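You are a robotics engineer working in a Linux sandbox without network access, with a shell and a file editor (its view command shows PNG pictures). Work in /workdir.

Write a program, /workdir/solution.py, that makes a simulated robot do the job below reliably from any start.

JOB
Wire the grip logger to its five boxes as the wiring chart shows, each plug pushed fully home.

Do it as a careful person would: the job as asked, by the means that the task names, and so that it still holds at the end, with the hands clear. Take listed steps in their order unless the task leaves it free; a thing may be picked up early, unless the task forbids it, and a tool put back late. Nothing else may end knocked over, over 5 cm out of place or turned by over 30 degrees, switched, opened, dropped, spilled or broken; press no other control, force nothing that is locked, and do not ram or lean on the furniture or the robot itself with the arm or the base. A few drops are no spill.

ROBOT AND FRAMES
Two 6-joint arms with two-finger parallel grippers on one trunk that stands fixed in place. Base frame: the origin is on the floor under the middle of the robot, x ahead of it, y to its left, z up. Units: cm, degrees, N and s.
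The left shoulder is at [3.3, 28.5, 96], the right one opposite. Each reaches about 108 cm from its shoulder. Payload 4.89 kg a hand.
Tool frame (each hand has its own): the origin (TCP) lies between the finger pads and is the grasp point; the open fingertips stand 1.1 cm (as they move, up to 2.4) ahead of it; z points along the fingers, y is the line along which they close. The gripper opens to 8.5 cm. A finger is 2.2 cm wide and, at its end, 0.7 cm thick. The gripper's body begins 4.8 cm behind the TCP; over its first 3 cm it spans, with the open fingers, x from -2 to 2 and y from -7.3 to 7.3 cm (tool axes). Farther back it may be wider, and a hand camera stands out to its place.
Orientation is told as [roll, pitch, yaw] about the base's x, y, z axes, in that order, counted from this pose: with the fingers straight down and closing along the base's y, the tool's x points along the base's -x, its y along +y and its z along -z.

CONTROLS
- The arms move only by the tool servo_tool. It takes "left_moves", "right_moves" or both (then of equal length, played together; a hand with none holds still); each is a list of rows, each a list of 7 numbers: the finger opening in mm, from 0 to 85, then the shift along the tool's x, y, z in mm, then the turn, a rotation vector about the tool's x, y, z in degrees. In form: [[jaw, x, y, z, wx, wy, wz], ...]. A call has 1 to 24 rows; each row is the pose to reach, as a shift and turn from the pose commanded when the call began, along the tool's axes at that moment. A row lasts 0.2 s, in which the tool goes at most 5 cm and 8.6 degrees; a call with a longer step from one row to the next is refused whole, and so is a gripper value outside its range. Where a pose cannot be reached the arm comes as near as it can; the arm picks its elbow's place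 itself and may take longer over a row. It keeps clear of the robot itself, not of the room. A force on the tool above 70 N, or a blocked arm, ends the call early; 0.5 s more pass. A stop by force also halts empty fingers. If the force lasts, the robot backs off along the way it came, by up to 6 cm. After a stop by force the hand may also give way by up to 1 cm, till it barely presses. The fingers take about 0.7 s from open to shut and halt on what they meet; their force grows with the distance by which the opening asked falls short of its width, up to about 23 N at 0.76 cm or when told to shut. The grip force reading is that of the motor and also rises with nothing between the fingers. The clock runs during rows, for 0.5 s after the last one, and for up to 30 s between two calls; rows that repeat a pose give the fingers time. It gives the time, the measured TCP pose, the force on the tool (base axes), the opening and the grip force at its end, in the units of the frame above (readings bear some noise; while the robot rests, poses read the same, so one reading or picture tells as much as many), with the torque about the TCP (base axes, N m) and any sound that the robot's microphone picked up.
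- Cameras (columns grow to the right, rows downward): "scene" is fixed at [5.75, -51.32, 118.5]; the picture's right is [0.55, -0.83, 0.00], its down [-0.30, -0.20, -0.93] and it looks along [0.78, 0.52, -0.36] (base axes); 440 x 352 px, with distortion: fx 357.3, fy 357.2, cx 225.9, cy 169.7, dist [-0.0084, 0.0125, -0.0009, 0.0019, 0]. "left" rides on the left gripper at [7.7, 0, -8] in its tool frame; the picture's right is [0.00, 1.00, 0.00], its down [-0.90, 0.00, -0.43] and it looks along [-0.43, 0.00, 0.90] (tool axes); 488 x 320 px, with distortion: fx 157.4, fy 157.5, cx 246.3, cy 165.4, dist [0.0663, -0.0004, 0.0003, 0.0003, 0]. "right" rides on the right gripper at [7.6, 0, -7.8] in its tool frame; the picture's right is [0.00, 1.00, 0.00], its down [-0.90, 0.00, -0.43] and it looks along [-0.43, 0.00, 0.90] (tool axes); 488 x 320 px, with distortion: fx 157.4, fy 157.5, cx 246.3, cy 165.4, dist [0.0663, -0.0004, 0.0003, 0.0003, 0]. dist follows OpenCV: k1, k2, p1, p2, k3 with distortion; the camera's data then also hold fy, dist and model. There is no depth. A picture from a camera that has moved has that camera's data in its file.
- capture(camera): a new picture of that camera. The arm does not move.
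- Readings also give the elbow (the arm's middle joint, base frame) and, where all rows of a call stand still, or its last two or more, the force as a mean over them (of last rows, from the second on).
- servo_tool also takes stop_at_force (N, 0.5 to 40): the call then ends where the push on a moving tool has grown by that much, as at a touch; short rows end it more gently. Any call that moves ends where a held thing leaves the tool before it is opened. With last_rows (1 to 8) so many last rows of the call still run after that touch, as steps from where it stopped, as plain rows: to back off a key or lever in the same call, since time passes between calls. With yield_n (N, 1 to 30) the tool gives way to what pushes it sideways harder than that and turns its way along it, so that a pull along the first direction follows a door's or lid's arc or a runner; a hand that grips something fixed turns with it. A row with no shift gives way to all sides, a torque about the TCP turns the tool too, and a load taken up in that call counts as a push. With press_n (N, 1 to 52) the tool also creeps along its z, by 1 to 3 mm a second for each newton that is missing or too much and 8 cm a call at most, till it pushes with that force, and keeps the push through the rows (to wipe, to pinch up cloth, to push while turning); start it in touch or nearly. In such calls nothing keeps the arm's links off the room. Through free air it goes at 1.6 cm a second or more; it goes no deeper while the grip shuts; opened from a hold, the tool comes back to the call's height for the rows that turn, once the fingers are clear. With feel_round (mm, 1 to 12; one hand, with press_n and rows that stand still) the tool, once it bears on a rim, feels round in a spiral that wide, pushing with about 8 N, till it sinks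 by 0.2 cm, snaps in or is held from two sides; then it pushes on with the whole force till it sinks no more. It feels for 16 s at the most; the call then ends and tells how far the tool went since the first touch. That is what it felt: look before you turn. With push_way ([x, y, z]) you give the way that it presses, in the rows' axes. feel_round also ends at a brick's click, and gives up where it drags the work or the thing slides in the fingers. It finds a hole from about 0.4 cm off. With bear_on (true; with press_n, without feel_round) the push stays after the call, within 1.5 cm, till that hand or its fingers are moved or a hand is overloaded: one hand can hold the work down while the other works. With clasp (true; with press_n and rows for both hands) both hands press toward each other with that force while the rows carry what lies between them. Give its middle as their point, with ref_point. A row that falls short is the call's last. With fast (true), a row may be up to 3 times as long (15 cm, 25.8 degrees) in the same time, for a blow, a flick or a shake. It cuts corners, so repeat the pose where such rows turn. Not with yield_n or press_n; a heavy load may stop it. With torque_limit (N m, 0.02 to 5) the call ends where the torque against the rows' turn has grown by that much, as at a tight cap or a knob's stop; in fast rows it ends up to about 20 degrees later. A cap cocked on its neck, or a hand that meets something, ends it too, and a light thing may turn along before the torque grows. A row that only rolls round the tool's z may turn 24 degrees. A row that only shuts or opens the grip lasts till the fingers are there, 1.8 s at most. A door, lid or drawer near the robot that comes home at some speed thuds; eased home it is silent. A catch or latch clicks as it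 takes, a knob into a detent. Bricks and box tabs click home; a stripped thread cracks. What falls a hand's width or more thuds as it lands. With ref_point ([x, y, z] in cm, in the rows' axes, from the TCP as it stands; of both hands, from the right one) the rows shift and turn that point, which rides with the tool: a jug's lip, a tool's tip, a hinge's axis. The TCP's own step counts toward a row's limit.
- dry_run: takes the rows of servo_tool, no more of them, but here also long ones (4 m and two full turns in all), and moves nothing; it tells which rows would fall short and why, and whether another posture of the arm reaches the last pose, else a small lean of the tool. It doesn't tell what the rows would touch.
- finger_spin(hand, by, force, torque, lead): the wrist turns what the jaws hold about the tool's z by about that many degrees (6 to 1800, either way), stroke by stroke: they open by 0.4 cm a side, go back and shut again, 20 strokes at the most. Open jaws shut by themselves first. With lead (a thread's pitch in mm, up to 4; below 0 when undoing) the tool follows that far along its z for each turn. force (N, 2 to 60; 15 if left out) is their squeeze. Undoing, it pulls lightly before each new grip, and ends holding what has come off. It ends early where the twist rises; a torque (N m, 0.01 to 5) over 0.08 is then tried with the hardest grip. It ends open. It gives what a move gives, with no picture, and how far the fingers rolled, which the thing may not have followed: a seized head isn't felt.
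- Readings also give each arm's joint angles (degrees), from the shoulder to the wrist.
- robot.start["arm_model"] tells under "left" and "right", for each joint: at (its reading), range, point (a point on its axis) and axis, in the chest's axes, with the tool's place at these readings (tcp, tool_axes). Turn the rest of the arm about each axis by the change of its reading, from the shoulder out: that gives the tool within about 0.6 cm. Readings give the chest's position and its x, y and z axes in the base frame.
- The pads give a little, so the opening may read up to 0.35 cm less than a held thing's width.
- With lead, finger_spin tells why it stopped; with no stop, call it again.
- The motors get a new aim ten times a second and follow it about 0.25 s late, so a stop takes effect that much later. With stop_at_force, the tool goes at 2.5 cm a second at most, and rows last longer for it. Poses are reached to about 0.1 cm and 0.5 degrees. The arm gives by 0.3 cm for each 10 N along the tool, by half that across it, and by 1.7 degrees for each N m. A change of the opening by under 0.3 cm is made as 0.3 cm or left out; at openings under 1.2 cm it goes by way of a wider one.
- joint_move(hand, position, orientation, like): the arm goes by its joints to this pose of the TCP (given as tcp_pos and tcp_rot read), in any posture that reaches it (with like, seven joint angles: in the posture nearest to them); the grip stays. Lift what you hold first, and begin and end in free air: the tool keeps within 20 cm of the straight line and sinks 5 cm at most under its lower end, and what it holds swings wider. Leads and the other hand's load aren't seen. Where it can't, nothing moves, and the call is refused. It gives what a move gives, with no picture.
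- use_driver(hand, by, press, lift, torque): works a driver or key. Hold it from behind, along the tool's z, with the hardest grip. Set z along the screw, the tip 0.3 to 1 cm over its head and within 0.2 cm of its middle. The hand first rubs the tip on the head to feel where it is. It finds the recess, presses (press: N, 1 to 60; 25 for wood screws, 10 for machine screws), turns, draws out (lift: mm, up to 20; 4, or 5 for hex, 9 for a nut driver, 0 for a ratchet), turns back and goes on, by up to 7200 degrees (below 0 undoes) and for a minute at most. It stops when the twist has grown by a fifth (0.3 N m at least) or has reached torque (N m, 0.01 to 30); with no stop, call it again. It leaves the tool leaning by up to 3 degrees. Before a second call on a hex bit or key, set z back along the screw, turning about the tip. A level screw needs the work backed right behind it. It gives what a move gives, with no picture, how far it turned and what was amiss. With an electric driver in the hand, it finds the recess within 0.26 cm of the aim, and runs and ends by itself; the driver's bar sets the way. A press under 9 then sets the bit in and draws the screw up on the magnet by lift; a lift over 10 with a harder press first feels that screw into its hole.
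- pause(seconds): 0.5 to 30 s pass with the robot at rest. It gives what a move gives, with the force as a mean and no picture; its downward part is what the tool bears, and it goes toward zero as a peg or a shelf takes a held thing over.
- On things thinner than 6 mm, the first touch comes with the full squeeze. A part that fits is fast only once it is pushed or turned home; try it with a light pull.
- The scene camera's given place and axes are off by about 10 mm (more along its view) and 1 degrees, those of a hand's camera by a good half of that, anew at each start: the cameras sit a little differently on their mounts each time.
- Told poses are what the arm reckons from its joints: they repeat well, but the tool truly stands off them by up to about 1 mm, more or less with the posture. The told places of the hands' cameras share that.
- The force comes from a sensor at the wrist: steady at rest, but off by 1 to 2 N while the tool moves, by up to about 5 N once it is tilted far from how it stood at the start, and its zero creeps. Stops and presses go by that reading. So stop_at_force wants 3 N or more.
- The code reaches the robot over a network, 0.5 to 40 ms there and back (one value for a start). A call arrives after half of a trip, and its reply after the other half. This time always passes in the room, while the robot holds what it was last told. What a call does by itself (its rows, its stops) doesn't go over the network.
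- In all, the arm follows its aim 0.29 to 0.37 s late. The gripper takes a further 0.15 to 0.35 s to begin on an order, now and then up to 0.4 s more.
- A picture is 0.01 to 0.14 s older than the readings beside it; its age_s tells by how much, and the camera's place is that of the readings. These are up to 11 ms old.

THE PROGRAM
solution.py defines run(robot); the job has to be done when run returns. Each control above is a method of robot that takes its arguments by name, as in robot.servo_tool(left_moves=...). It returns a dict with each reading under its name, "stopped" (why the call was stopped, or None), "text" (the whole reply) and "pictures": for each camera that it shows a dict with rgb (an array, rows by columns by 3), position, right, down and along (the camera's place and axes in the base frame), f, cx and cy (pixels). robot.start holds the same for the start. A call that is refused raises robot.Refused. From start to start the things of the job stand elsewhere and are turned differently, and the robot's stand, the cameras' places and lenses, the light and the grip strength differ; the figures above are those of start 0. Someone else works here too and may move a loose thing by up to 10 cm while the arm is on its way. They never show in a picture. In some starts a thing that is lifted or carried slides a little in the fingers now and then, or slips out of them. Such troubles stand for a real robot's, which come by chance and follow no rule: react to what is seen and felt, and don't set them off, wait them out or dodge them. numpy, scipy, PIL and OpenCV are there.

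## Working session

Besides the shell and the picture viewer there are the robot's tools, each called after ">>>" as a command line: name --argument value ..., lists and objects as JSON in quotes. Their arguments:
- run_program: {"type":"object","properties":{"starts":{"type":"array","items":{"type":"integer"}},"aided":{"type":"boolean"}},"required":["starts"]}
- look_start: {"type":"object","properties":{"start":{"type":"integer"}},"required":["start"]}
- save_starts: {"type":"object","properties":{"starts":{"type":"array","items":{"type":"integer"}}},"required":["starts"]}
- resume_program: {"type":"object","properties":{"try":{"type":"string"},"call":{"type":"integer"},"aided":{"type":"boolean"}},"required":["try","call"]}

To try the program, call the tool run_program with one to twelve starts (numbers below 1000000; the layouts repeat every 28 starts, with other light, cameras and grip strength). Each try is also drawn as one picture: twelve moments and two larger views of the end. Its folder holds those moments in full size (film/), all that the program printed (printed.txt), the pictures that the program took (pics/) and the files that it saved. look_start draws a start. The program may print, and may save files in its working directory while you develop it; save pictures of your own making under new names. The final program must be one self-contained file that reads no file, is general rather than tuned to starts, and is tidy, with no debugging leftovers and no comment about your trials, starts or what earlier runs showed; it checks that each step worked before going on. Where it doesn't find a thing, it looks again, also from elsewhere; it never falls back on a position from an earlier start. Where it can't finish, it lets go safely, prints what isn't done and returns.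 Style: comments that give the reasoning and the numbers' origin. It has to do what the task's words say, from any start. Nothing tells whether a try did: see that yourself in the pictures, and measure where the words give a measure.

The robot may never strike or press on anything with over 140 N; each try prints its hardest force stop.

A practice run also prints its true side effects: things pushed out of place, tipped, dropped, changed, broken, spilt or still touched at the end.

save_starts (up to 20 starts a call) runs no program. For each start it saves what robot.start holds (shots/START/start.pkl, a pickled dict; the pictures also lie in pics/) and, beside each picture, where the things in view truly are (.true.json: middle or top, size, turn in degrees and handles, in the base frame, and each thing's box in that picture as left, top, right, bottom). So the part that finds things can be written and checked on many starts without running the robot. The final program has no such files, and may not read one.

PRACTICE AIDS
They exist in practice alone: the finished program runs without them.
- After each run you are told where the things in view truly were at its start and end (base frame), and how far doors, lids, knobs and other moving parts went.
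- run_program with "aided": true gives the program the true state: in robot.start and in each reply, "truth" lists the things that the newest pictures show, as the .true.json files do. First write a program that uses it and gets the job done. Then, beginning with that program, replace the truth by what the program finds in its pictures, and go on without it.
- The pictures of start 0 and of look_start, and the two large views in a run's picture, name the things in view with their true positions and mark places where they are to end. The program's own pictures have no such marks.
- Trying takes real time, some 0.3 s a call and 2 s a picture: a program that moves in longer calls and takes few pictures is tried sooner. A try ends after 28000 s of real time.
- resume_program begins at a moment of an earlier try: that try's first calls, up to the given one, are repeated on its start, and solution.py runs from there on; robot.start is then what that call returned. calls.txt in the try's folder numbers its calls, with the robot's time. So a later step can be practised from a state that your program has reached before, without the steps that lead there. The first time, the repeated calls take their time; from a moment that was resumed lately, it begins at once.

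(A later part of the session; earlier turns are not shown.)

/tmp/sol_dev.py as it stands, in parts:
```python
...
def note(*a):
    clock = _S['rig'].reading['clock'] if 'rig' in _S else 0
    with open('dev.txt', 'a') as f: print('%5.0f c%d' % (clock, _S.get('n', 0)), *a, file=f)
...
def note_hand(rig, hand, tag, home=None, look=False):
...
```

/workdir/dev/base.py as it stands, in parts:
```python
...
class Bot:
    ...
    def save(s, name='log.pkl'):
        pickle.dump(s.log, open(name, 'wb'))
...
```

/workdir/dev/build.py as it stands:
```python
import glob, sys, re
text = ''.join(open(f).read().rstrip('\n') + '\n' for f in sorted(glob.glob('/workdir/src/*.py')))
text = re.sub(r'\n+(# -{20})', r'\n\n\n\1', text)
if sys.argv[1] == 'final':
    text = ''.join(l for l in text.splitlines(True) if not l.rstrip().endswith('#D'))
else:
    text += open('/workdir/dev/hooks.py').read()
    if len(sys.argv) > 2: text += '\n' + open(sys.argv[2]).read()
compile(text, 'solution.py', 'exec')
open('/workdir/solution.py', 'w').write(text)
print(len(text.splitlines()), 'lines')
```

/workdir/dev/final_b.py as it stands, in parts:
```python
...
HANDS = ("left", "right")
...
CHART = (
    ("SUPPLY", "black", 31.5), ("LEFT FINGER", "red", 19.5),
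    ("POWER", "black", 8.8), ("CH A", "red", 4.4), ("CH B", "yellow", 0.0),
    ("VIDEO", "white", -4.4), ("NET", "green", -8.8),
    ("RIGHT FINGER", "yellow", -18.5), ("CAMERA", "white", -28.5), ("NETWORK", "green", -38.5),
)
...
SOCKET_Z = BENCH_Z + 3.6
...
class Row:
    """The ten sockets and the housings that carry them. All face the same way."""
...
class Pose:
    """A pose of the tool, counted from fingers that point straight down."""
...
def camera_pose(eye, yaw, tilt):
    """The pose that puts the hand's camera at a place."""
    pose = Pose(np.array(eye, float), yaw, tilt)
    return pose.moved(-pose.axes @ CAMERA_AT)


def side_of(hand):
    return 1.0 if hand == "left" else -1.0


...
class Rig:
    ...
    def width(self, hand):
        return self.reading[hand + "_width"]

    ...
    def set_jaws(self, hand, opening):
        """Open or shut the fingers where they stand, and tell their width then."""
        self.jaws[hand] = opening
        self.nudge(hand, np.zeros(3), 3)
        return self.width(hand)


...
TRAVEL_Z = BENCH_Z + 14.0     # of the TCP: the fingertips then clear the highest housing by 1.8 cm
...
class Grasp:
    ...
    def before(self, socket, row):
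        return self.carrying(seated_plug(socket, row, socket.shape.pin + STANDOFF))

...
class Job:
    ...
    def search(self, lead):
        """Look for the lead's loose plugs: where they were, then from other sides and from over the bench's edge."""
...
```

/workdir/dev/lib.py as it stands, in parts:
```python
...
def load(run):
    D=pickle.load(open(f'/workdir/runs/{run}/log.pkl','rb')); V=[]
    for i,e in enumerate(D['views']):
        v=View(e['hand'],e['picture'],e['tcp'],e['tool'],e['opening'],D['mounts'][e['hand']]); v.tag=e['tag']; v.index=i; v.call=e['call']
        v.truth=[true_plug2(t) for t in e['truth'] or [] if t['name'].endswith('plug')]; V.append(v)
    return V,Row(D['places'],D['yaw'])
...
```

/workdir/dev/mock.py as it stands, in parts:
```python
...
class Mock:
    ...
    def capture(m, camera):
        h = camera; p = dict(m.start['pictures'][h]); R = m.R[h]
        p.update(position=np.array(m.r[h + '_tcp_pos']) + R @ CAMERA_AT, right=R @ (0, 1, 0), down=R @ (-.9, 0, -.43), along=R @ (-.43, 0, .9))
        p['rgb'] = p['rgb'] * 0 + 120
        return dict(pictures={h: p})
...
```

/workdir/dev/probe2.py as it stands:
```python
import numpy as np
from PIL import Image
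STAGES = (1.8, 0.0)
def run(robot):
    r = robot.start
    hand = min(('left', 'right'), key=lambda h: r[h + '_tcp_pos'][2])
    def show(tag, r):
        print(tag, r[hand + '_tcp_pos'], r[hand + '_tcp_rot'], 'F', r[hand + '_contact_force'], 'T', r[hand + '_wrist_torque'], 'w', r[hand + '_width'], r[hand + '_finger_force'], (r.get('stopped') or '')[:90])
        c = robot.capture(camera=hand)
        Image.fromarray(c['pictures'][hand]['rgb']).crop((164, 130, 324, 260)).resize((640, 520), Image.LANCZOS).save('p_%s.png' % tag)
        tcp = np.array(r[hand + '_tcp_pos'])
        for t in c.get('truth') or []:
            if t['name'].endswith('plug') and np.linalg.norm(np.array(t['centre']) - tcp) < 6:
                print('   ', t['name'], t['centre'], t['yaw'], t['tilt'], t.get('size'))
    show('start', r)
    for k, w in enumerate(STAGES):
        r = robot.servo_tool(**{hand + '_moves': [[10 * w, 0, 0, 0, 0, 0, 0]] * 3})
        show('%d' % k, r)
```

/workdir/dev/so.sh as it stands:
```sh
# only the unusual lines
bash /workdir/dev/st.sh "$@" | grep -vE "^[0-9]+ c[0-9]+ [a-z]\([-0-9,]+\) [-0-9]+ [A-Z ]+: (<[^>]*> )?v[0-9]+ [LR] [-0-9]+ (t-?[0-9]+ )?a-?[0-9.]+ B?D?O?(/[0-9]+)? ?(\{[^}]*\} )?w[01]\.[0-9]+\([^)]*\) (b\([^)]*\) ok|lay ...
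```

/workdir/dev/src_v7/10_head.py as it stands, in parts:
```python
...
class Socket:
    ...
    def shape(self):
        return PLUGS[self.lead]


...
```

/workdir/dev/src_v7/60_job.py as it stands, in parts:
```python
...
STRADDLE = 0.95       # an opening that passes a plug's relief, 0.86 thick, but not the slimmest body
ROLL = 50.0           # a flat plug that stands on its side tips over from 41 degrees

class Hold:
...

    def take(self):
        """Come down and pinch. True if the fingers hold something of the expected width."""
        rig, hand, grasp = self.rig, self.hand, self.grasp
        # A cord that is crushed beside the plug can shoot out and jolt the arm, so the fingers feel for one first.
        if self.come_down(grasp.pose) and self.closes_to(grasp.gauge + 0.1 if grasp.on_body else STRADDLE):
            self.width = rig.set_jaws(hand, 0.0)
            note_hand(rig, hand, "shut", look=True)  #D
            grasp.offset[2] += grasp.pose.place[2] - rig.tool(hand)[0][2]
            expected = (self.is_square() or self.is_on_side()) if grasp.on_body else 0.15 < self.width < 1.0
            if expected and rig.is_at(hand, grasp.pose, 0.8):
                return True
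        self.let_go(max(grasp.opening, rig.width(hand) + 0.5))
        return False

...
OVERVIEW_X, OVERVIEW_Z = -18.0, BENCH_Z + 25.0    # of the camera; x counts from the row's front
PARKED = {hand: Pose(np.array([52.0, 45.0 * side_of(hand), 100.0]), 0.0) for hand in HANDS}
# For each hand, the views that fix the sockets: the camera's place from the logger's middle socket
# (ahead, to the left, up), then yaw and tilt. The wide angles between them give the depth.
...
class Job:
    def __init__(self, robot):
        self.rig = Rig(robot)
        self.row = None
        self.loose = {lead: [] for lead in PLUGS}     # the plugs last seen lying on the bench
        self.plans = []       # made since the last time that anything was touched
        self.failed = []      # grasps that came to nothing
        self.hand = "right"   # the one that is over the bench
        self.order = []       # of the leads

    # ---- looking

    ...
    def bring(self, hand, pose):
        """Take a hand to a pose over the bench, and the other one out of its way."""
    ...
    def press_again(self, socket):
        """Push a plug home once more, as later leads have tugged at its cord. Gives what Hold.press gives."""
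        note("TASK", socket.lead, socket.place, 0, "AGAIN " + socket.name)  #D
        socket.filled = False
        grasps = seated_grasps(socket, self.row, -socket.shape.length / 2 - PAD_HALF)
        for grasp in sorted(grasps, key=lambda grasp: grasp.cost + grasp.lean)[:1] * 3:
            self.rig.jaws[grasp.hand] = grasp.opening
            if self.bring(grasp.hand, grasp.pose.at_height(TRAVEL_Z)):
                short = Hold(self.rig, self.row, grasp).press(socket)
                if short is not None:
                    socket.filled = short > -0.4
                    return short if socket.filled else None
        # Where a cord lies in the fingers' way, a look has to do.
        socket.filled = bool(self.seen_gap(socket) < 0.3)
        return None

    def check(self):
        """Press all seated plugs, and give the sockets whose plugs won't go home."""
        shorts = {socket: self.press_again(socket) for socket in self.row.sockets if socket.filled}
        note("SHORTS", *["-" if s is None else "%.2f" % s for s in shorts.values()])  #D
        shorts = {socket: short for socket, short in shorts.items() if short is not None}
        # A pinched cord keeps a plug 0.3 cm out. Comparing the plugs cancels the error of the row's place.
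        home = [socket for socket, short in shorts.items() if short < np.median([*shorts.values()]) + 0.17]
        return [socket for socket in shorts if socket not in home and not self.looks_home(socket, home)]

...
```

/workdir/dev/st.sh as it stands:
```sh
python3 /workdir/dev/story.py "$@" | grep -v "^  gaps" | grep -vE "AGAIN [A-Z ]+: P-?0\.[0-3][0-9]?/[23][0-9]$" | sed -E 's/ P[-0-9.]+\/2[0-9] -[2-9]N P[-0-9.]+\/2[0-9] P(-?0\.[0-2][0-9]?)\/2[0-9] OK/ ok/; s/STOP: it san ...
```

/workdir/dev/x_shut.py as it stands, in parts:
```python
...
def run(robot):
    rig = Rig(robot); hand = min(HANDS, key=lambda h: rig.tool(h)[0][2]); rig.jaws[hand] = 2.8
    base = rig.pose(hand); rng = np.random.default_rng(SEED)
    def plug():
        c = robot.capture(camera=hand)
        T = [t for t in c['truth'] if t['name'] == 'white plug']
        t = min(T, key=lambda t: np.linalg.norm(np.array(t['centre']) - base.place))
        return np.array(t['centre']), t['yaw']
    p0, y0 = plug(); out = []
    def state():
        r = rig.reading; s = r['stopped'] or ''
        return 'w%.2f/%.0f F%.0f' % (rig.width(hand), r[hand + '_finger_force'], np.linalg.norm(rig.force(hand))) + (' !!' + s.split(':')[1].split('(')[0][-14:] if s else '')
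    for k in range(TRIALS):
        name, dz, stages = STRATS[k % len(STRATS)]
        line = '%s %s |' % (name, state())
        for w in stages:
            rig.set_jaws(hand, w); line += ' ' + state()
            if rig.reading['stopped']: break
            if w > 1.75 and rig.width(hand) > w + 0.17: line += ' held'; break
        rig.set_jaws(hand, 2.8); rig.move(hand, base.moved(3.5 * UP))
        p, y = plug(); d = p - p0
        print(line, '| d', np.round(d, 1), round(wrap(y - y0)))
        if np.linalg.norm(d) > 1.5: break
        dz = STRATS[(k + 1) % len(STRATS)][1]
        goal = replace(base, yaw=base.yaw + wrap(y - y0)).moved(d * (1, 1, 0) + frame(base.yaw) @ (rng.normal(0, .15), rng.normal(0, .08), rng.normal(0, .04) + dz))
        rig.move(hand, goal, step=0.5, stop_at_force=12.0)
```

```bash
cd /workdir; cp dev/final_b.py solution.py; python3 - <<'E'
import glob,re,collections
rows=[]
for f in sorted(glob.glob('runs/0[12]*/dev.txt')):
    L=open(f).read().split('\n'); task=''; pick=''
    for i,l in enumerate(L):
        if ' TASK ' in l: task=l
        if ' pick ' in l: pick=l
        m=re.search(r'soft (\S+) (\S+) (\S+)',l)
        if m and 'AGAIN' not in task:
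            d,ff,op=map(float,m.groups())
            nxt=next((x for x in L[i+1:i+3] if ' shut ' in x or 'HELDUP' in x),'')
            w=re.search(r' w (\S+)',nxt); F=re.search(r'F \[([^\]]*)\]',nxt)
            Fn=sum(float(x)**2 for x in F.group(1).split())**.5 if F else -1
            rows.append((d,ff,op,float(w.group(1)) if w else -1,Fn,'H' if 'HELDUP' in nxt else 's',f.split('/')[1],l.split()[1],task.split()[3]))
print(len(rows))
print(sorted(collections.Counter(round(r[0]/0.04) for r in rows).items()))
print(sorted(collections.Counter(round(r[1]) for r in rows).items()))
for r in sorted(rows):
    if (r[0]>0.09 or r[1]>2.5 or r[4]>8) and r[5]=='s': print(r[:4],round(r[4]),*r[5:])
E
```

```text
482
[(-4, 1), (-3, 1), (-2, 9), (-1, 109), (0, 180), (1, 146), (2, 15), (3, 2), (4, 7), (5, 4), (10, 4), (11, 1), (12, 2), (13, 1)]
[(0, 423), (1, 25), (2, 7), (3, 1), (4, 8), (5, 2), (6, 4), (9, 2), (11, 1), (17, 1), (18, 5), (20, 1), (21, 1), (22, 1)]
(-0.08, 3.6, 1.6, 1.52) 1 s 021_start93 c786 red
(-0.08, 8.7, 1.8, 1.72) 1 s 021_start93 c2201 white
(-0.08, 9.0, 1.6, 1.52) 1 s 021_start87 c175 yellow
(-0.04, 10.8, 1.6, 1.56) 5 s 021_start93 c1463 red
(0.01, 3.6, 0.95, 0.68) 3 s 021_start87 c478 black
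(0.05, 2.1, 0.95, 0.23) 9 s 021_start93 c1089 white
(0.09, 4.2, 0.95, 0.64) 7 s 022_start103 c425 red
(0.09, 4.2, 1.8, 1.72) 3 s 022_start93 c250 white
(0.12, 3.1, 1.8, 1.72) 3 s 021_start93 c2111 white
(0.12, 3.7, 1.6, 1.52) 2 s 021_start93 c2314 green
(0.15, 3.7, 1.6, 1.48) 1 s 020_start65 c888 red
(0.15, 4.1, 1.6, 1.52) 0 s 020_start65 c728 red
(0.15, 5.9, 1.6, 1.52) 1 s 021_start121 c470 red
(0.16, 1.7, 1.6, 1.6) 1 s 021_start93 c1525 red
(0.16, 4.3, 1.6, 1.51) 1 s 020_start59 c174 yellow
(0.16, 5.3, 1.6, 1.52) 0 s 021_start93 c655 red
(0.16, 6.3, 1.8, 1.8) 1 s 020_start61 c215 white
```

```bash
cd /workdir; sed 's/^STAGES = .*/STAGES = (0.0,)/' dev/probe2.py > solution.py
```

```text
(no output)
```

>>> resume_program --try "024_start230" --call 236 --aided true

```text
start 230: the program ran to its end; ended at 432 s after 3 calls; force stops 0; side effects: lg white lead a is still touched; lg green lead is still touched; picture: runs/032_start230/film.png
truly, at the start (base frame, cm): black lead middle [77.3, 7.5, 74.4]; black plug middle [68.2, 4.3, 74.6], turned 68.0 degrees; black plug middle [70.5, 15.6, 74.6], turned 78.0 degrees; red lead middle [82.3, 38.5, 74.3]; red plug middle [75.4, 29.8, 74.7], turned 111.0 degrees; red plug middle [71.3, 40.4, 74.7], turned 111.0 degrees; yellow lead middle [76.3, 5.3, 74.3]; yellow plug middle [66.7, -0.4, 74.7], turned 88.0 degrees; yellow plug middle [67.1, 11.0, 74.7], turned 91.0 degrees; white lead middle [83.0, -38.7, 74.4]; white plug middle [80.3, -43.9, 74.5], turned 81.0 degrees; white plug middle [82.0, -32.7, 74.5], turned 81.0 degrees; green lead middle [81.8, -20.8, 74.3]; green plug middle [79.7, -28.3, 74.6], turned 101.0 degrees; green plug middle [77.5, -17.1, 74.6], turned 101.0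 degrees
truly, at the end (base frame, cm): black lead middle [73.7, -7.4, 74.4]; black plug middle [67.1, -2.6, 74.6], turned 16.0 degrees; black plug middle [73.6, 2.5, 74.6], turned 31.0 degrees; red lead middle [82.3, 38.5, 74.3]; red plug middle [75.4, 29.8, 74.7], turned 111.0 degrees; red plug middle [71.3, 40.4, 74.7], turned 111.0 degrees; yellow lead middle [75.5, -11.1, 75.4]; yellow plug middle [85.9, -20.5, 77.6], turned -90.0 degrees; yellow plug middle [85.9, -2.0, 77.6], turned -90.0 degrees; white lead middle [78.5, -17.0, 75.8]; white plug middle [75.0, -31.1, 74.7], turned 124.0 degrees; white plug middle [85.0, -6.4, 77.6], turned -90.0 degrees; green lead middle [76.7, -25.6, 75.5]; green plug middle [85.2, -40.5, 77.6], turned -90.0 degrees; green plug middle [85.2, -10.8, 77.6], turned -90.0 degrees; wiring chart middle [111.1, -5.9, 87.3], turned -78.0 degrees
start [75.83, -30.66, 77.05] [0.1, -6.0, -145.0] F [0.6, -0.6, 0.2] T [0.08, 0.1, 0.01] w 1.88 1.3 
    white plug [75.1, -31.2, 74.6] 125.0 90 [1.7, 1.1, 4.7]
0 [75.83, -30.66, 77.05] [0.1, -6.0, -145.0] F [0.6, -0.6, -0.1] T [0.06, 0.09, 0.0] w 1.72 22.5 
    white plug [75.0, -31.1, 74.7] 124.0 88 [1.7, 1.1, 4.7]
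```

```bash
cd /workdir; (cat dev/final_b.py; echo "SEED=2; TRIALS=1; STRATS=[('B',0.0,(1.8,1.5,1.2,0.0))]"; sed 's/^    p0, y0 = plug(); out = \[\]/    p0, y0 = plug(); robot.pause(seconds=0.5 + random.random())/' dev/x_shut.py) > solution.py
```

```text
(no output)
```

>>> resume_program --try "024_start229" --call 197 --aided true

```text
start 229: the program ran to its end; ended at 365 s after 10 calls; force stops 0; side effects: lg green lead is still touched; picture: runs/033_start229/film.png
truly, at the start (base frame, cm): black lead middle [81.8, 12.6, 74.2]; black plug middle [76.5, 6.4, 74.6], turned 98.0 degrees; black plug middle [74.9, 17.7, 74.6], turned 98.0 degrees; red lead middle [84.6, 28.2, 74.3]; red plug middle [78.7, 24.0, 74.8], turned 114.0 degrees; red plug middle [74.0, 34.4, 74.7], turned 114.0 degrees; yellow lead middle [82.6, -4.3, 74.3]; yellow plug middle [75.2, -9.2, 74.7], turned 77.0 degrees; yellow plug middle [77.8, 1.9, 74.7], turned 77.0 degrees; white lead middle [82.8, -38.7, 74.4]; white plug middle [80.6, -48.6, 74.5], turned 108.0 degrees; white plug middle [78.8, -41.1, 74.8], turned 134.0 degrees; green lead middle [82.8, -21.1, 74.7]; green plug middle [84.4, -27.2, 74.7], turned 121.0 degrees; green plug middle [78.6, -17.4, 74.6], turned 120.0 degrees
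truly, at the end (base frame, cm): black lead middle [81.8, 12.6, 74.2]; black plug middle [76.5, 6.4, 74.6], turned 98.0 degrees; black plug middle [74.9, 17.7, 74.6], turned 98.0 degrees; red lead middle [84.6, 28.2, 74.3]; red plug middle [78.7, 24.0, 74.8], turned 114.0 degrees; red plug middle [74.0, 34.4, 74.7], turned 114.0 degrees; yellow lead middle [76.7, -11.4, 75.5]; yellow plug middle [85.9, -20.5, 77.6], turned -90.0 degrees; yellow plug middle [85.9, -2.0, 77.6], turned -90.0 degrees; white lead middle [82.3, -39.2, 74.5]; white plug middle [80.5, -48.6, 74.5], turned 108.0 degrees; white plug middle [78.1, -41.8, 74.8], turned 136.0 degrees; green lead middle [79.3, -29.6, 76.4]; green plug middle [85.2, -40.5, 77.5], turned -90.0 degrees; green plug middle [85.3, -10.8, 77.6], turned -90.0 degrees
B w2.85/0 F2 | w1.87/2 F1 w1.79/12 F1 w1.72/18 F2 w1.72/35 F1 | d [-0.6 -0.8  0. ] 3
```

>>> resume_program --try "024_start229" --call 197 --aided true

```text
start 229: the program ran to its end; ended at 365 s after 10 calls; force stops 0; side effects: lg green lead is still touched; picture: runs/034_start229/film.png
truly, at the start (base frame, cm): black lead middle [81.8, 12.6, 74.2]; black plug middle [76.5, 6.4, 74.6], turned 98.0 degrees; black plug middle [74.9, 17.7, 74.6], turned 98.0 degrees; red lead middle [84.6, 28.2, 74.3]; red plug middle [78.7, 24.0, 74.8], turned 114.0 degrees; red plug middle [74.0, 34.4, 74.7], turned 114.0 degrees; yellow lead middle [82.6, -4.3, 74.3]; yellow plug middle [75.2, -9.2, 74.7], turned 77.0 degrees; yellow plug middle [77.8, 1.9, 74.7], turned 77.0 degrees; white lead middle [82.8, -38.7, 74.4]; white plug middle [80.6, -48.6, 74.5], turned 108.0 degrees; white plug middle [78.8, -41.1, 74.8], turned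 134.0 degrees; green lead middle [82.8, -21.1, 74.7]; green plug middle [84.4, -27.2, 74.7], turned 121.0 degrees; green plug middle [78.6, -17.4, 74.6], turned 120.0 degrees
truly, at the end (base frame, cm): black lead middle [81.8, 12.6, 74.2]; black plug middle [76.5, 6.4, 74.6], turned 98.0 degrees; black plug middle [74.9, 17.7, 74.6], turned 98.0 degrees; red lead middle [84.6, 28.2, 74.3]; red plug middle [78.7, 24.0, 74.8], turned 114.0 degrees; red plug middle [74.0, 34.4, 74.7], turned 114.0 degrees; yellow lead middle [76.7, -11.4, 75.5]; yellow plug middle [85.9, -20.5, 77.6], turned -90.0 degrees; yellow plug middle [85.9, -2.0, 77.6], turned -90.0 degrees; white lead middle [82.2, -38.9, 74.3]; white plug middle [80.5, -48.6, 74.5], turned 108.0 degrees; white plug middle [78.1, -41.7, 74.6], turned 135.0 degrees; green lead middle [79.3, -29.6, 76.4]; green plug middle [85.2, -40.5, 77.5], turned -90.0 degrees; green plug middle [85.3, -10.8, 77.6], turned -90.0 degrees
B w2.85/0 F2 | w1.87/2 F1 w1.83/11 F2 w1.76/18 F1 w1.72/35 F1 | d [-0.6 -0.7 -0.2] 1
```

>>> resume_program --try "024_start229" --call 197 --aided true

```text
start 229: the program ran to its end; ended at 359 s after 10 calls; force stops 0; side effects: lg green lead is still touched; picture: runs/035_start229/film.png
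truly, at the start (base frame, cm): black lead middle [81.8, 12.6, 74.2]; black plug middle [76.5, 6.4, 74.6], turned 98.0 degrees; black plug middle [74.9, 17.7, 74.6], turned 98.0 degrees; red lead middle [84.6, 28.2, 74.3]; red plug middle [78.7, 24.0, 74.8], turned 114.0 degrees; red plug middle [74.0, 34.4, 74.7], turned 114.0 degrees; yellow lead middle [82.6, -4.3, 74.3]; yellow plug middle [75.2, -9.2, 74.7], turned 77.0 degrees; yellow plug middle [77.8, 1.9, 74.7], turned 77.0 degrees; white lead middle [82.8, -38.7, 74.4]; white plug middle [80.6, -48.6, 74.5], turned 108.0 degrees; white plug middle [78.8, -41.1, 74.8], turned 134.0 degrees; green lead middle [82.8, -21.1, 74.7]; green plug middle [84.4, -27.2, 74.7], turned 121.0 degrees; green plug middle [78.6, -17.4, 74.6], turned 120.0 degrees
truly, at the end (base frame, cm): black lead middle [81.8, 12.6, 74.2]; black plug middle [76.5, 6.4, 74.6], turned 98.0 degrees; black plug middle [74.9, 17.7, 74.6], turned 98.0 degrees; red lead middle [84.6, 28.2, 74.3]; red plug middle [78.7, 24.0, 74.8], turned 114.0 degrees; red plug middle [74.0, 34.4, 74.7], turned 114.0 degrees; yellow lead middle [76.7, -11.4, 75.5]; yellow plug middle [85.9, -20.5, 77.6], turned -90.0 degrees; yellow plug middle [85.9, -2.0, 77.6], turned -90.0 degrees; white lead middle [82.5, -38.9, 74.3]; white plug middle [80.6, -48.6, 74.5], turned 107.0 degrees; white plug middle [78.4, -41.4, 74.6], turned 134.0 degrees; green lead middle [79.3, -29.5, 76.4]; green plug middle [85.2, -40.5, 77.5], turned -90.0 degrees; green plug middle [85.3, -10.8, 77.6], turned -90.0 degrees
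B w2.85/0 F2 | w1.87/2 F1 w1.72/20 F1 w1.72/20 F1 w1.72/35 F1 | d [-0.3 -0.4 -0.2] 0
```

```bash
cd /workdir; cp dev/final_b.py solution.py; cat dev/ed.py; python3 - <<'E'
p='/workdir/src/60_job.py'; s=open(p).read()
def rep(a,b):
    global s
    assert s.count(a)==1,(s.count(a),a); s=s.replace(a,b)
rep('''ROLL = 50.0 ''','''JAW_STEP = 0.32       # a little over the smallest change of the opening that the fingers make
ROLL = 50.0 ''')
rep('''    def take(self):
        """Come down and pinch.''','''    def pinch(self):
        """Shut the fingers step by step till they squeeze, and then fully. Gives their width.

        A cord at the plug's corner then slips aside. With the full force at once it would wedge.
        """
        rig, hand = self.rig, self.hand
        while rig.jaws[hand] > max(rig.width(hand) - 0.45, JAW_STEP):
            rig.set_jaws(hand, rig.jaws[hand] - JAW_STEP)
            note("    step", round(rig.jaws[hand], 2), rig.width(hand), rig.reading[hand + "_finger_force"])  #D
        return rig.set_jaws(hand, 0.0)

    def take(self):
        """Come down and pinch.''')
rep('''            self.width = rig.set_jaws(hand, 0.0)
            note_hand(rig, hand, "shut", look=True)''','''            self.width = self.pinch()
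            note_hand(rig, hand, "shut", look=True)''')
rep('''        self.order = []       # of the leads
''','''        self.order = []       # of the leads
        self.hindered = set()     # sockets at which a cord was in the way of the pressing fingers
''')
rep('''                    return short if socket.filled else None
''','''                    return short if socket.filled else None
                self.hindered.add(socket)
''')
rep('''        shorts = {socket: self.press_again(socket) for socket in self.row.sockets if socket.filled}
''','''        self.hindered = set()
        shorts = {socket: self.press_again(socket) for socket in self.row.sockets if socket.filled}
        if self.hindered:
            # Fingers that met a cord have tugged at its plugs, which may have had their turn before.
            shorts |= {socket: self.press_again(socket) for socket in shorts
                       if socket.filled and socket not in self.hindered}
''')
rep('''PARKED = {hand: Pose(np.array([52.0, 45.0 * side_of(hand), 100.0]), 0.0) for hand in HANDS}
''','''PARKED = {hand: Pose(np.array([52.0, 45.0 * side_of(hand), 100.0]), 0.0) for hand in HANDS}
''')
open(p,'w').write(s)
E
cat > dev/x_press.py <<'E'
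def run(robot):
    job = Job(robot); _S['rig'] = job.rig
    job.row = Row([np.array([86.5, -2.0 + o, SOCKET_Z]) for _, _, o in CHART])
    for s in job.row.sockets: s.filled = True
    S = {s.name: s for s in job.row.sockets}
    def show(tag):
        eye = S['VIDEO'].place + (-3.0, -2.0, TRAVEL_Z + 7.9 - SOCKET_Z)
        job.rig.jaws['right'] = 8.5; job.bring('right', camera_pose(eye, -90.0, 0.0))
        c = robot.capture(camera='right')
        print(tag, [(t['name'][0], t['centre'], t['yaw'], t['tilt']) for t in c['truth'] if t['name'].endswith('plug') and -12 < t['centre'][1] < -4])
    job.hand = 'right'
    show('before')
    print(job.press_again(S['NET']), len(job.hindered)); show('after NET')
    print(job.press_again(S['VIDEO']), len(job.hindered)); show('after VIDEO')
E
python3 dev/build.py dev dev/x_press.py
```

```text
def edit(p):
    global s,path
    if globals().get('path'): open(path,'w').write(s)
    path=p
    if p: s=open(p).read()
def rep(a,b):
    global s
    assert s.count(a)==1,(s.count(a),a); s=s.replace(a,b)
def between(a,b,new):
    global s
    i=s.index(a); j=s.index(b,i) if b else len(s); s=s[:i]+new+s[j:]
1852 lines
```

>>> resume_program --try "025_start238" --call 739 --aided true

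```text
start 238: the program crashed; ended at 1383 s after 9 calls; force stops 0; side effects: lg green lead b is still touched; lg white lead is still touched; picture: runs/036_start238/film.png
truly, at the start (base frame, cm): black lead middle [77.6, 10.7, 74.2]; black plug middle [67.8, 9.3, 74.6], turned 63.0 degrees; black plug middle [73.0, 19.4, 74.6], turned 63.0 degrees; red lead middle [81.4, 32.7, 74.3]; red plug middle [71.4, 27.8, 74.7], turned 86.0 degrees; red plug middle [72.2, 39.1, 74.7], turned 86.0 degrees; yellow lead middle [80.3, -2.6, 74.3]; yellow plug middle [73.7, -11.3, 74.7], turned 111.0 degrees; yellow plug middle [69.5, -0.7, 74.7], turned 111.0 degrees; white lead middle [82.4, -38.5, 74.3]; white plug middle [81.2, -46.3, 74.5], turned 91.0 degrees; white plug middle [81.0, -34.9, 74.5], turned 91.0 degrees; green lead middle [77.9, -22.0, 74.2]; green plug middle [70.7, -28.5, 74.6], turned 96.0 degrees; green plug middle [69.5, -17.2, 74.6], turned 96.0 degrees
truly, at the end (base frame, cm): black lead middle [76.7, 18.3, 75.5]; black plug middle [85.1, 6.8, 77.6], turned -92.0 degrees; black plug middle [85.1, 29.5, 77.6], turned -90.0 degrees; red lead middle [75.4, 9.8, 75.4]; red plug middle [85.9, 2.3, 77.6], turned -89.0 degrees; red plug middle [85.9, 17.5, 77.6], turned -90.0 degrees; yellow lead middle [76.3, -11.5, 75.5]; yellow plug middle [85.9, -20.5, 77.6], turned -90.0 degrees; yellow plug middle [85.9, -2.1, 77.6], turned -89.0 degrees; white lead middle [77.3, -18.3, 75.7]; white plug middle [85.0, -30.5, 77.6], turned -90.0 degrees; white plug middle [85.0, -6.6, 77.5], turned -84.0 degrees; green lead middle [78.2, -23.4, 75.4]; green plug middle [85.2, -40.5, 77.6], turned -90.0 degrees; green plug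 middle [85.2, -10.9, 77.5], turned -89.0 degrees; wiring chart middle [112.8, -4.7, 87.3], turned -73.0 degrees
before [('w', [85.0, -6.4, 77.6], -90.0, 92), ('g', [85.2, -10.9, 77.6], -88.0, 90)]
Traceback (most recent call last):
  File "solution.py", line 1851, in run
    print(job.press_again(S['NET']), len(job.hindered)); show('after NET')
          ~~~~~~~~~~~~~~~^^^^^^^^^^
  File "solution.py", line 1690, in press_again
    short = Hold(self.rig, self.row, grasp).press(socket)
  File "solution.py", line 1360, in press
    note_hand(self.rig, self.hand, "pressed", look=True)  #D
    ~~~~~~~~~^^^^^^^^^^^^^^^^^^^^^^^^^^^^^^^^^^^^^^^^^^^
  File "solution.py", line 1800, in note_hand
    v = rig.look(hand); _LOG[-1]['tag'] = tag; s += ' v%d' % v.index
  File "solution.py", line 1822, in _spy_look
    p = {k: x for k, x in _S['pic'].items()}
                          ~~^^^^^^^
KeyError: 'pic'
```

```bash
cd /workdir; python3 dev/build.py final; sed -i "s/; _S\['rig'\] = job.rig//" dev/x_press.py; cat dev/x_press.py >> solution.py
```

```text
1717 lines
```

>>> resume_program --try "025_start238" --call 739 --aided true

```text
start 238: the program ran to its end; ended at 1410 s after 27 calls; force stops 0; side effects: none; picture: runs/037_start238/film.png
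truly, at the start (base frame, cm): black lead middle [77.6, 10.7, 74.2]; black plug middle [67.8, 9.3, 74.6], turned 63.0 degrees; black plug middle [73.0, 19.4, 74.6], turned 63.0 degrees; red lead middle [81.4, 32.7, 74.3]; red plug middle [71.4, 27.8, 74.7], turned 86.0 degrees; red plug middle [72.2, 39.1, 74.7], turned 86.0 degrees; yellow lead middle [80.3, -2.6, 74.3]; yellow plug middle [73.7, -11.3, 74.7], turned 111.0 degrees; yellow plug middle [69.5, -0.7, 74.7], turned 111.0 degrees; white lead middle [82.4, -38.5, 74.3]; white plug middle [81.2, -46.3, 74.5], turned 91.0 degrees; white plug middle [81.0, -34.9, 74.5], turned 91.0 degrees; green lead middle [77.9, -22.0, 74.2]; green plug middle [70.7, -28.5, 74.6], turned 96.0 degrees; green plug middle [69.5, -17.2, 74.6], turned 96.0 degrees
truly, at the end (base frame, cm): black lead middle [76.7, 18.3, 75.5]; black plug middle [85.1, 6.8, 77.6], turned -92.0 degrees; black plug middle [85.1, 29.5, 77.6], turned -90.0 degrees; red lead middle [75.4, 9.8, 75.4]; red plug middle [85.9, 2.3, 77.6], turned -89.0 degrees; red plug middle [85.9, 17.5, 77.6], turned -90.0 degrees; yellow lead middle [76.3, -11.5, 75.5]; yellow plug middle [85.9, -20.5, 77.6], turned -90.0 degrees; yellow plug middle [85.9, -2.1, 77.6], turned -89.0 degrees; white lead middle [77.2, -18.3, 75.9]; white plug middle [85.0, -30.5, 77.6], turned -90.0 degrees; white plug middle [85.0, -6.4, 77.6], turned -90.0 degrees; green lead middle [78.1, -23.5, 75.6]; green plug middle [85.2, -40.5, 77.6], turned -90.0 degrees; green plug middle [85.2, -10.9, 77.5], turned -89.0 degrees; wiring chart middle [112.8, -4.7, 87.3], turned -73.0 degrees
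before [('w', [85.0, -6.4, 77.6], -90.0, 92), ('g', [85.2, -10.9, 77.6], -88.0, 90)]
0.20999999999999375 0
after NET [('w', [85.0, -6.6, 77.6], -85.0, 91), ('g', [85.2, -10.9, 77.5], -89.0, 93)]
0.12999999999999545 0
after VIDEO [('w', [85.0, -6.4, 77.6], -90.0, 90), ('g', [85.2, -10.9, 77.5], -89.0, 92)]
```

```bash
cd /workdir; python3 - <<'E'
p='/workdir/src/60_job.py'; s=open(p).read()
def rep(a,b):
    global s
    assert s.count(a)==1,(s.count(a),a); s=s.replace(a,b)
rep('''        self.hindered = set()     # sockets at which a cord was in the way of the pressing fingers
''','')
rep('''                self.hindered.add(socket)
''','')
rep('''        self.hindered = set()
        shorts = {socket: self.press_again(socket) for socket in self.row.sockets if socket.filled}
        if self.hindered:
            # Fingers that met a cord have tugged at its plugs, which may have had their turn before.
            shorts |= {socket: self.press_again(socket) for socket in shorts
                       if socket.filled and socket not in self.hindered}
''','''        # The fingers may brush a neighbour's cord. That swings a short pin askew, so those come last.
        sockets = sorted(self.row.sockets, key=lambda socket: -socket.shape.pin)
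        shorts = {socket: self.press_again(socket) for socket in sockets if socket.filled}
''')
rep('''PARKED = {hand: Pose(np.array([52.0, 45.0 * side_of(hand), 100.0]), 0.0) for hand in HANDS}
''','''# Out of the other hand's way, high over the bench's near edge, with the camera towards the row.
PARKED = {hand: Pose(np.array([64.0, 45.0 * side_of(hand), 103.0]), 0.0, 30.0) for hand in HANDS}
''')
open(p,'w').write(s)
E
diff dev/src_v7/60_job.py src/60_job.py; python3 dev/build.py dev; cat dev/fuzz.sh
```

```text
8a9
> JAW_STEP = 0.32       # a little over the smallest change of the opening that the fingers make
32a34,44
>     def pinch(self):
>         """Shut the fingers step by step till they squeeze, and then fully. Gives their width.
> 
>         A cord at the plug's corner then slips aside. With the full force at once it would wedge.
>         """
>         rig, hand = self.rig, self.hand
>         while rig.jaws[hand] > max(rig.width(hand) - 0.45, JAW_STEP):
>             rig.set_jaws(hand, rig.jaws[hand] - JAW_STEP)
>             note("    step", round(rig.jaws[hand], 2), rig.width(hand), rig.reading[hand + "_finger_force"])  #D
>         return rig.set_jaws(hand, 0.0)
> 
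38c50
<             self.width = rig.set_jaws(hand, 0.0)
---
>             self.width = self.pinch()
226c238,239
< PARKED = {hand: Pose(np.array([52.0, 45.0 * side_of(hand), 100.0]), 0.0) for hand in HANDS}
---
> # Out of the other hand's way, high over the bench's near edge, with the camera towards the row.
> PARKED = {hand: Pose(np.array([64.0, 45.0 * side_of(hand), 103.0]), 0.0, 30.0) for hand in HANDS}
555c568,570
<         shorts = {socket: self.press_again(socket) for socket in self.row.sockets if socket.filled}
---
>         # The fingers may brush a neighbour's cord. That swings a short pin askew, so those come last.
>         sockets = sorted(self.row.sockets, key=lambda socket: -socket.shape.pin)
>         shorts = {socket: self.press_again(socket) for socket in sockets if socket.filled}
1833 lines
export OMP_NUM_THREADS=1 OPENBLAS_NUM_THREADS=1 SOL=/tmp/sol_dev.py MD=/tmp/mock$1
for s in ${@:3}; do echo "== $s"; timeout 1200 python3 /workdir/dev/mock.py $s $2 2>&1 | tail -12; done
```

>>> run_program --starts '[229,238,227]' --aided true

```text
start 229: the program ran to its end; ended at 1009 s after 635 calls; force stops 0; side effects: none; picture: runs/038_start229/film.png
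truly, at the start (base frame, cm): black lead middle [81.8, 12.6, 74.2]; black plug middle [76.5, 6.4, 74.6], turned 98.0 degrees; black plug middle [74.9, 17.7, 74.6], turned 98.0 degrees; red lead middle [84.6, 28.2, 74.3]; red plug middle [78.7, 24.0, 74.8], turned 114.0 degrees; red plug middle [74.0, 34.4, 74.7], turned 114.0 degrees; yellow lead middle [82.6, -4.3, 74.3]; yellow plug middle [75.2, -9.2, 74.7], turned 77.0 degrees; yellow plug middle [77.8, 1.9, 74.7], turned 77.0 degrees; white lead middle [82.8, -38.7, 74.4]; white plug middle [80.6, -48.6, 74.5], turned 108.0 degrees; white plug middle [78.8, -41.1, 74.8], turned 134.0 degrees; green lead middle [82.8, -21.1, 74.7]; green plug middle [84.4, -27.2, 74.7], turned 121.0 degrees; green plug middle [78.6, -17.4, 74.6], turned 120.0 degrees
truly, at the end (base frame, cm): black lead middle [77.2, 17.4, 75.6]; black plug middle [85.1, 6.8, 77.6], turned -90.0 degrees; black plug middle [85.1, 29.5, 77.6], turned -90.0 degrees; red lead middle [76.3, 9.0, 75.6]; red plug middle [85.9, 2.4, 77.6], turned -90.0 degrees; red plug middle [85.9, 17.5, 77.6], turned -89.0 degrees; yellow lead middle [76.9, -11.3, 75.4]; yellow plug middle [85.9, -20.5, 77.6], turned -90.0 degrees; yellow plug middle [85.9, -2.0, 77.6], turned -90.0 degrees; white lead middle [79.1, -24.2, 76.6]; white plug middle [85.1, -30.5, 77.6], turned -90.0 degrees; white plug middle [85.1, -6.4, 77.6], turned -90.0 degrees; green lead middle [79.3, -27.8, 76.3]; green plug middle [85.2, -40.4, 77.6], turned -91.0 degrees; green plug middle [85.3, -10.8, 77.6], turned -90.0 degrees
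All ten plugs are home.

start 238: the program ran to its end; ended at 952 s after 582 calls; force stops 0; side effects: none; picture: runs/038_start238/film.png
truly, at the start (base frame, cm): black lead middle [77.6, 10.7, 74.2]; black plug middle [67.8, 9.3, 74.6], turned 63.0 degrees; black plug middle [73.0, 19.4, 74.6], turned 63.0 degrees; red lead middle [81.4, 32.7, 74.3]; red plug middle [71.4, 27.8, 74.7], turned 86.0 degrees; red plug middle [72.2, 39.1, 74.7], turned 86.0 degrees; yellow lead middle [80.3, -2.6, 74.3]; yellow plug middle [73.7, -11.3, 74.7], turned 111.0 degrees; yellow plug middle [69.5, -0.7, 74.7], turned 111.0 degrees; white lead middle [82.4, -38.5, 74.3]; white plug middle [81.2, -46.3, 74.5], turned 91.0 degrees; white plug middle [81.0, -34.9, 74.5], turned 91.0 degrees; green lead middle [77.9, -22.0, 74.2]; green plug middle [70.7, -28.5, 74.6], turned 96.0 degrees; green plug middle [69.5, -17.2, 74.6], turned 96.0 degrees
truly, at the end (base frame, cm): black lead middle [76.7, 18.1, 75.4]; black plug middle [85.1, 6.7, 77.6], turned -88.0 degrees; black plug middle [85.1, 29.5, 77.6], turned -90.0 degrees; red lead middle [75.1, 10.1, 75.4]; red plug middle [85.9, 2.4, 77.6], turned -90.0 degrees; red plug middle [85.9, 17.5, 77.6], turned -90.0 degrees; yellow lead middle [76.4, -11.4, 75.4]; yellow plug middle [85.9, -20.5, 77.6], turned -90.0 degrees; yellow plug middle [85.9, -2.0, 77.6], turned -90.0 degrees; white lead middle [78.6, -21.6, 76.2]; white plug middle [85.0, -30.5, 77.6], turned -92.0 degrees; white plug middle [85.0, -6.4, 77.5], turned -90.0 degrees; green lead middle [79.1, -24.8, 75.3]; green plug middle [85.2, -40.5, 77.6], turned -90.0 degrees; green plug middle [85.2, -10.8, 77.6], turned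 -90.0 degrees
All ten plugs are home.

start 227: the program ran to its end; ended at 1125 s after 678 calls; force stops 0; side effects: none; picture: runs/038_start227/film.png
truly, at the start (base frame, cm): black lead middle [79.2, 12.7, 74.7]; black plug middle [71.4, 4.6, 74.6], turned 84.0 degrees; black plug middle [72.4, 15.9, 74.7], turned 86.0 degrees; red lead middle [82.6, 35.4, 74.3]; red plug middle [74.0, 32.7, 74.7], turned 88.0 degrees; red plug middle [74.4, 44.1, 74.7], turned 88.0 degrees; yellow lead middle [84.5, 2.3, 76.2]; yellow plug middle [81.6, -4.5, 74.7], turned 103.0 degrees; yellow plug middle [79.0, 6.6, 74.8], turned 103.0 degrees; white lead middle [75.4, -28.8, 74.2]; white plug middle [69.9, -36.9, 74.5], turned 111.0 degrees; white plug middle [65.9, -26.3, 74.5], turned 111.0 degrees; green lead middle [79.9, -15.8, 74.3]; green plug middle [71.2, -19.9, 74.6], turned 61.0 degrees; green plug middle [76.7, -10.0, 74.6], turned 61.0 degrees
truly, at the end (base frame, cm): black lead middle [81.3, 16.2, 76.5]; black plug middle [85.0, 11.6, 77.6], turned -86.0 degrees; black plug middle [85.1, 34.4, 77.6], turned -89.0 degrees; red lead middle [76.1, 14.1, 75.4]; red plug middle [85.9, 7.3, 77.6], turned -89.0 degrees; red plug middle [85.9, 22.4, 77.6], turned -90.0 degrees; yellow lead middle [81.2, -5.1, 77.1]; yellow plug middle [85.9, -15.5, 77.6], turned -90.0 degrees; yellow plug middle [85.9, 3.0, 77.6], turned -98.0 degrees; white lead middle [76.4, -13.7, 75.2]; white plug middle [85.0, -25.5, 77.6], turned -90.0 degrees; white plug middle [85.0, -1.5, 77.6], turned -89.0 degrees; green lead middle [78.4, -20.5, 75.8]; green plug middle [85.2, -35.5, 77.6], turned -90.0 degrees; green plug middle [85.2, -5.8,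 77.6], turned -90.0 degrees
All ten plugs are home.
```

```bash
cd /workdir; cp dev/final_b.py solution.py; bash dev/so.sh runs/038_start229 runs/038_start238 runs/038_start227 2>&1 | cut -c1-200 | head -40; grep -h " step " runs/038_*/dev.txt | awk '{print $4,$5,$6}' | head -12 | tr '\n' ';'; echo; grep -E "pressed|SHORTS" runs/038_start227/dev.txt | sed -E 's/ +/ /g' | cut -c1-190; python3 - <<'E'
import pickle
from PIL import Image
d=pickle.load(open('runs/038_start227/log.pkl','rb'))
V=[v for v in d['views'] if v['tag']=='pressed']
ims=[Image.fromarray(V[i]['picture']['rgb']).crop((124,40,364,240)).resize((600,500),Image.LANCZOS) for i in (2,7)]
ims.append(Image.open(sorted(__import__('glob').glob('runs/038_start227/film/*'))[-1]).convert('RGB'))
M=Image.new('RGB',(1840,500))
for i,im in enumerate(ims): M.paste(im,(600*i,0))
M.save('dev/m.png')
E
```

```text
1.28 1.49 16.3;0.96 1.49 16.7;1.28 1.49 17.2;0.96 1.49 17.2;1.28 1.49 18.8;0.96 1.49 18.6;0.63 0.73 0.2;0.31 0.59 29.9;1.28 1.49 16.5;0.96 1.49 16.5;0.63 0.65 1.4;0.31 0.59 30.5;
 953 c553 pressed [82.29 22.49 79.53] F [-24.1 0.4 5.2] w 1.0 v121 TRUE red [85. 22.5 77.58] off [ 2.71 0.02 -1.95] dyaw 0 pitch 1
 967 c564 pressed [82.25 7.42 79.58] F [-24.3 2.2 4.8] w 0.97 v122 TRUE red [85. 7.4 77.58] off [ 2.75 -0. -2. ] dyaw 0 pitch 1
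 984 c577 pressed [82. 3.14 79.39] F [-24. 3.7 1.8] w 1.24 v124 TRUE yellow [85.09 3.29 77.58] off [ 3.09 0.17 -1.81] dyaw -26 pitch 1
 997 c588 pressed [81.77 3.11 79.29] F [-21. 3.8 1.5] w 1.19 v126
 1009 c599 pressed [81.82 3.14 79.47] F [-22.1 2.5 2.5] w 1.27 v128 TRUE yellow [85.26 3.64 77.58] off [ 3.44 0.51 -1.89] dyaw -45 pitch 1
 1030 c612 pressed [ 82.21 -15.37 79.41] F [-21.9 -2.5 3.1] w 0.92 v130 TRUE yellow [ 85. -15.5 77.58] off [ 2.79 -0.14 -1.83] dyaw -0 pitch 1
 1045 c623 pressed [82.66 -5.7 79.66] F [-23.7 -2.9 4. ] w 0.97 v131 TRUE green [85.25 -5.8 77.6 ] off [ 2.59 -0.09 -2.06] dyaw -1 pitch 1
 1060 c633 pressed [ 82.67 -35.41 79.57] F [-24.3 -0.4 4.1] w 0.92 v132 TRUE green [ 85.25 -35.5 77.6 ] off [ 2.58 -0.08 -1.97] dyaw 0 pitch 1
 1075 c643 pressed [82.7 34.52 79.53] F [-23.5 0.8 4.7] w 1.05 v133 TRUE black [85.22 34.4 77.6 ] off [ 2.52 -0.12 -1.93] dyaw 1 pitch 1
 1089 c653 pressed [82.68 11.82 79.58] F [-23. 2.4 4.5] w 1.05 v134 TRUE black [85.22 11.7 77.6 ] off [ 2.55 -0.1 -1.98] dyaw 0 pitch 0
 1105 c664 pressed [82.62 -1.25 79.62] F [-23.6 -3.1 3.9] w 1.05 v135 TRUE white [85.25 -1.4 77.6 ] off [ 2.63 -0.14 -2.02] dyaw 0 pitch 1
 1119 c674 pressed [ 82.64 -25.39 79.47] F [-23.7 -2.5 3.9] w 0.92 v136 TRUE white [ 85.15 -25.5 77.6 ] off [ 2.51 -0.11 -1.87] dyaw 0 pitch 1
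 1123 c677 SHORTS 0.14 0.13 - 0.16 0.15 0.09 0.19 0.15 0.18 0.15
```

View /workdir/dev/m.png

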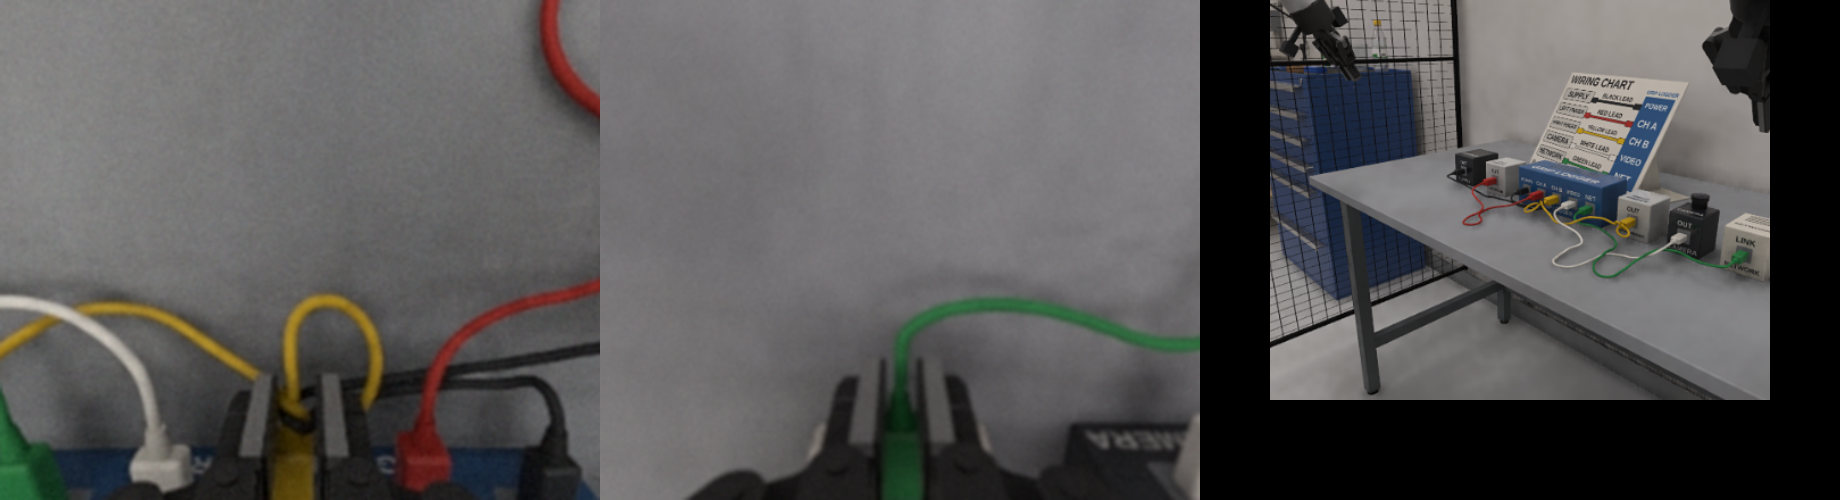

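```bash
cd /workdir; python3 dev/build.py final; cp solution.py dev/final_c.py; cp -r src dev/src_v8; diff dev/final_b.py solution.py; grep -nE "note|#D|open\(|pickle|truth" solution.py; awk 'length>120' solution.py | wc -l; md5sum solution.py
```

```text
1713 lines
1135a1136
> JAW_STEP = 0.32       # a little over the smallest change of the opening that the fingers make
1156a1158,1167
>     def pinch(self):
>         """Shut the fingers step by step till they squeeze, and then fully. Gives their width.
> 
>         A cord at the plug's corner then slips aside. With the full force at once it would wedge.
>         """
>         rig, hand = self.rig, self.hand
>         while rig.jaws[hand] > max(rig.width(hand) - 0.45, JAW_STEP):
>             rig.set_jaws(hand, rig.jaws[hand] - JAW_STEP)
>         return rig.set_jaws(hand, 0.0)
> 
1162c1173
<             self.width = rig.set_jaws(hand, 0.0)
---
>             self.width = self.pinch()
1338c1349,1350
< PARKED = {hand: Pose(np.array([52.0, 45.0 * side_of(hand), 100.0]), 0.0) for hand in HANDS}
---
> # Out of the other hand's way, high over the bench's near edge, with the camera towards the row.
> PARKED = {hand: Pose(np.array([64.0, 45.0 * side_of(hand), 103.0]), 0.0, 30.0) for hand in HANDS}
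1651c1663,1665
<         shorts = {socket: self.press_again(socket) for socket in self.row.sockets if socket.filled}
---
>         # The fingers may brush a neighbour's cord. That swings a short pin askew, so those come last.
>         sockets = sorted(self.row.sockets, key=lambda socket: -socket.shape.pin)
>         shorts = {socket: self.press_again(socket) for socket in sockets if socket.filled}
0
5ef1eee3ff7429a9f0df86ece037b73f  solution.py
```

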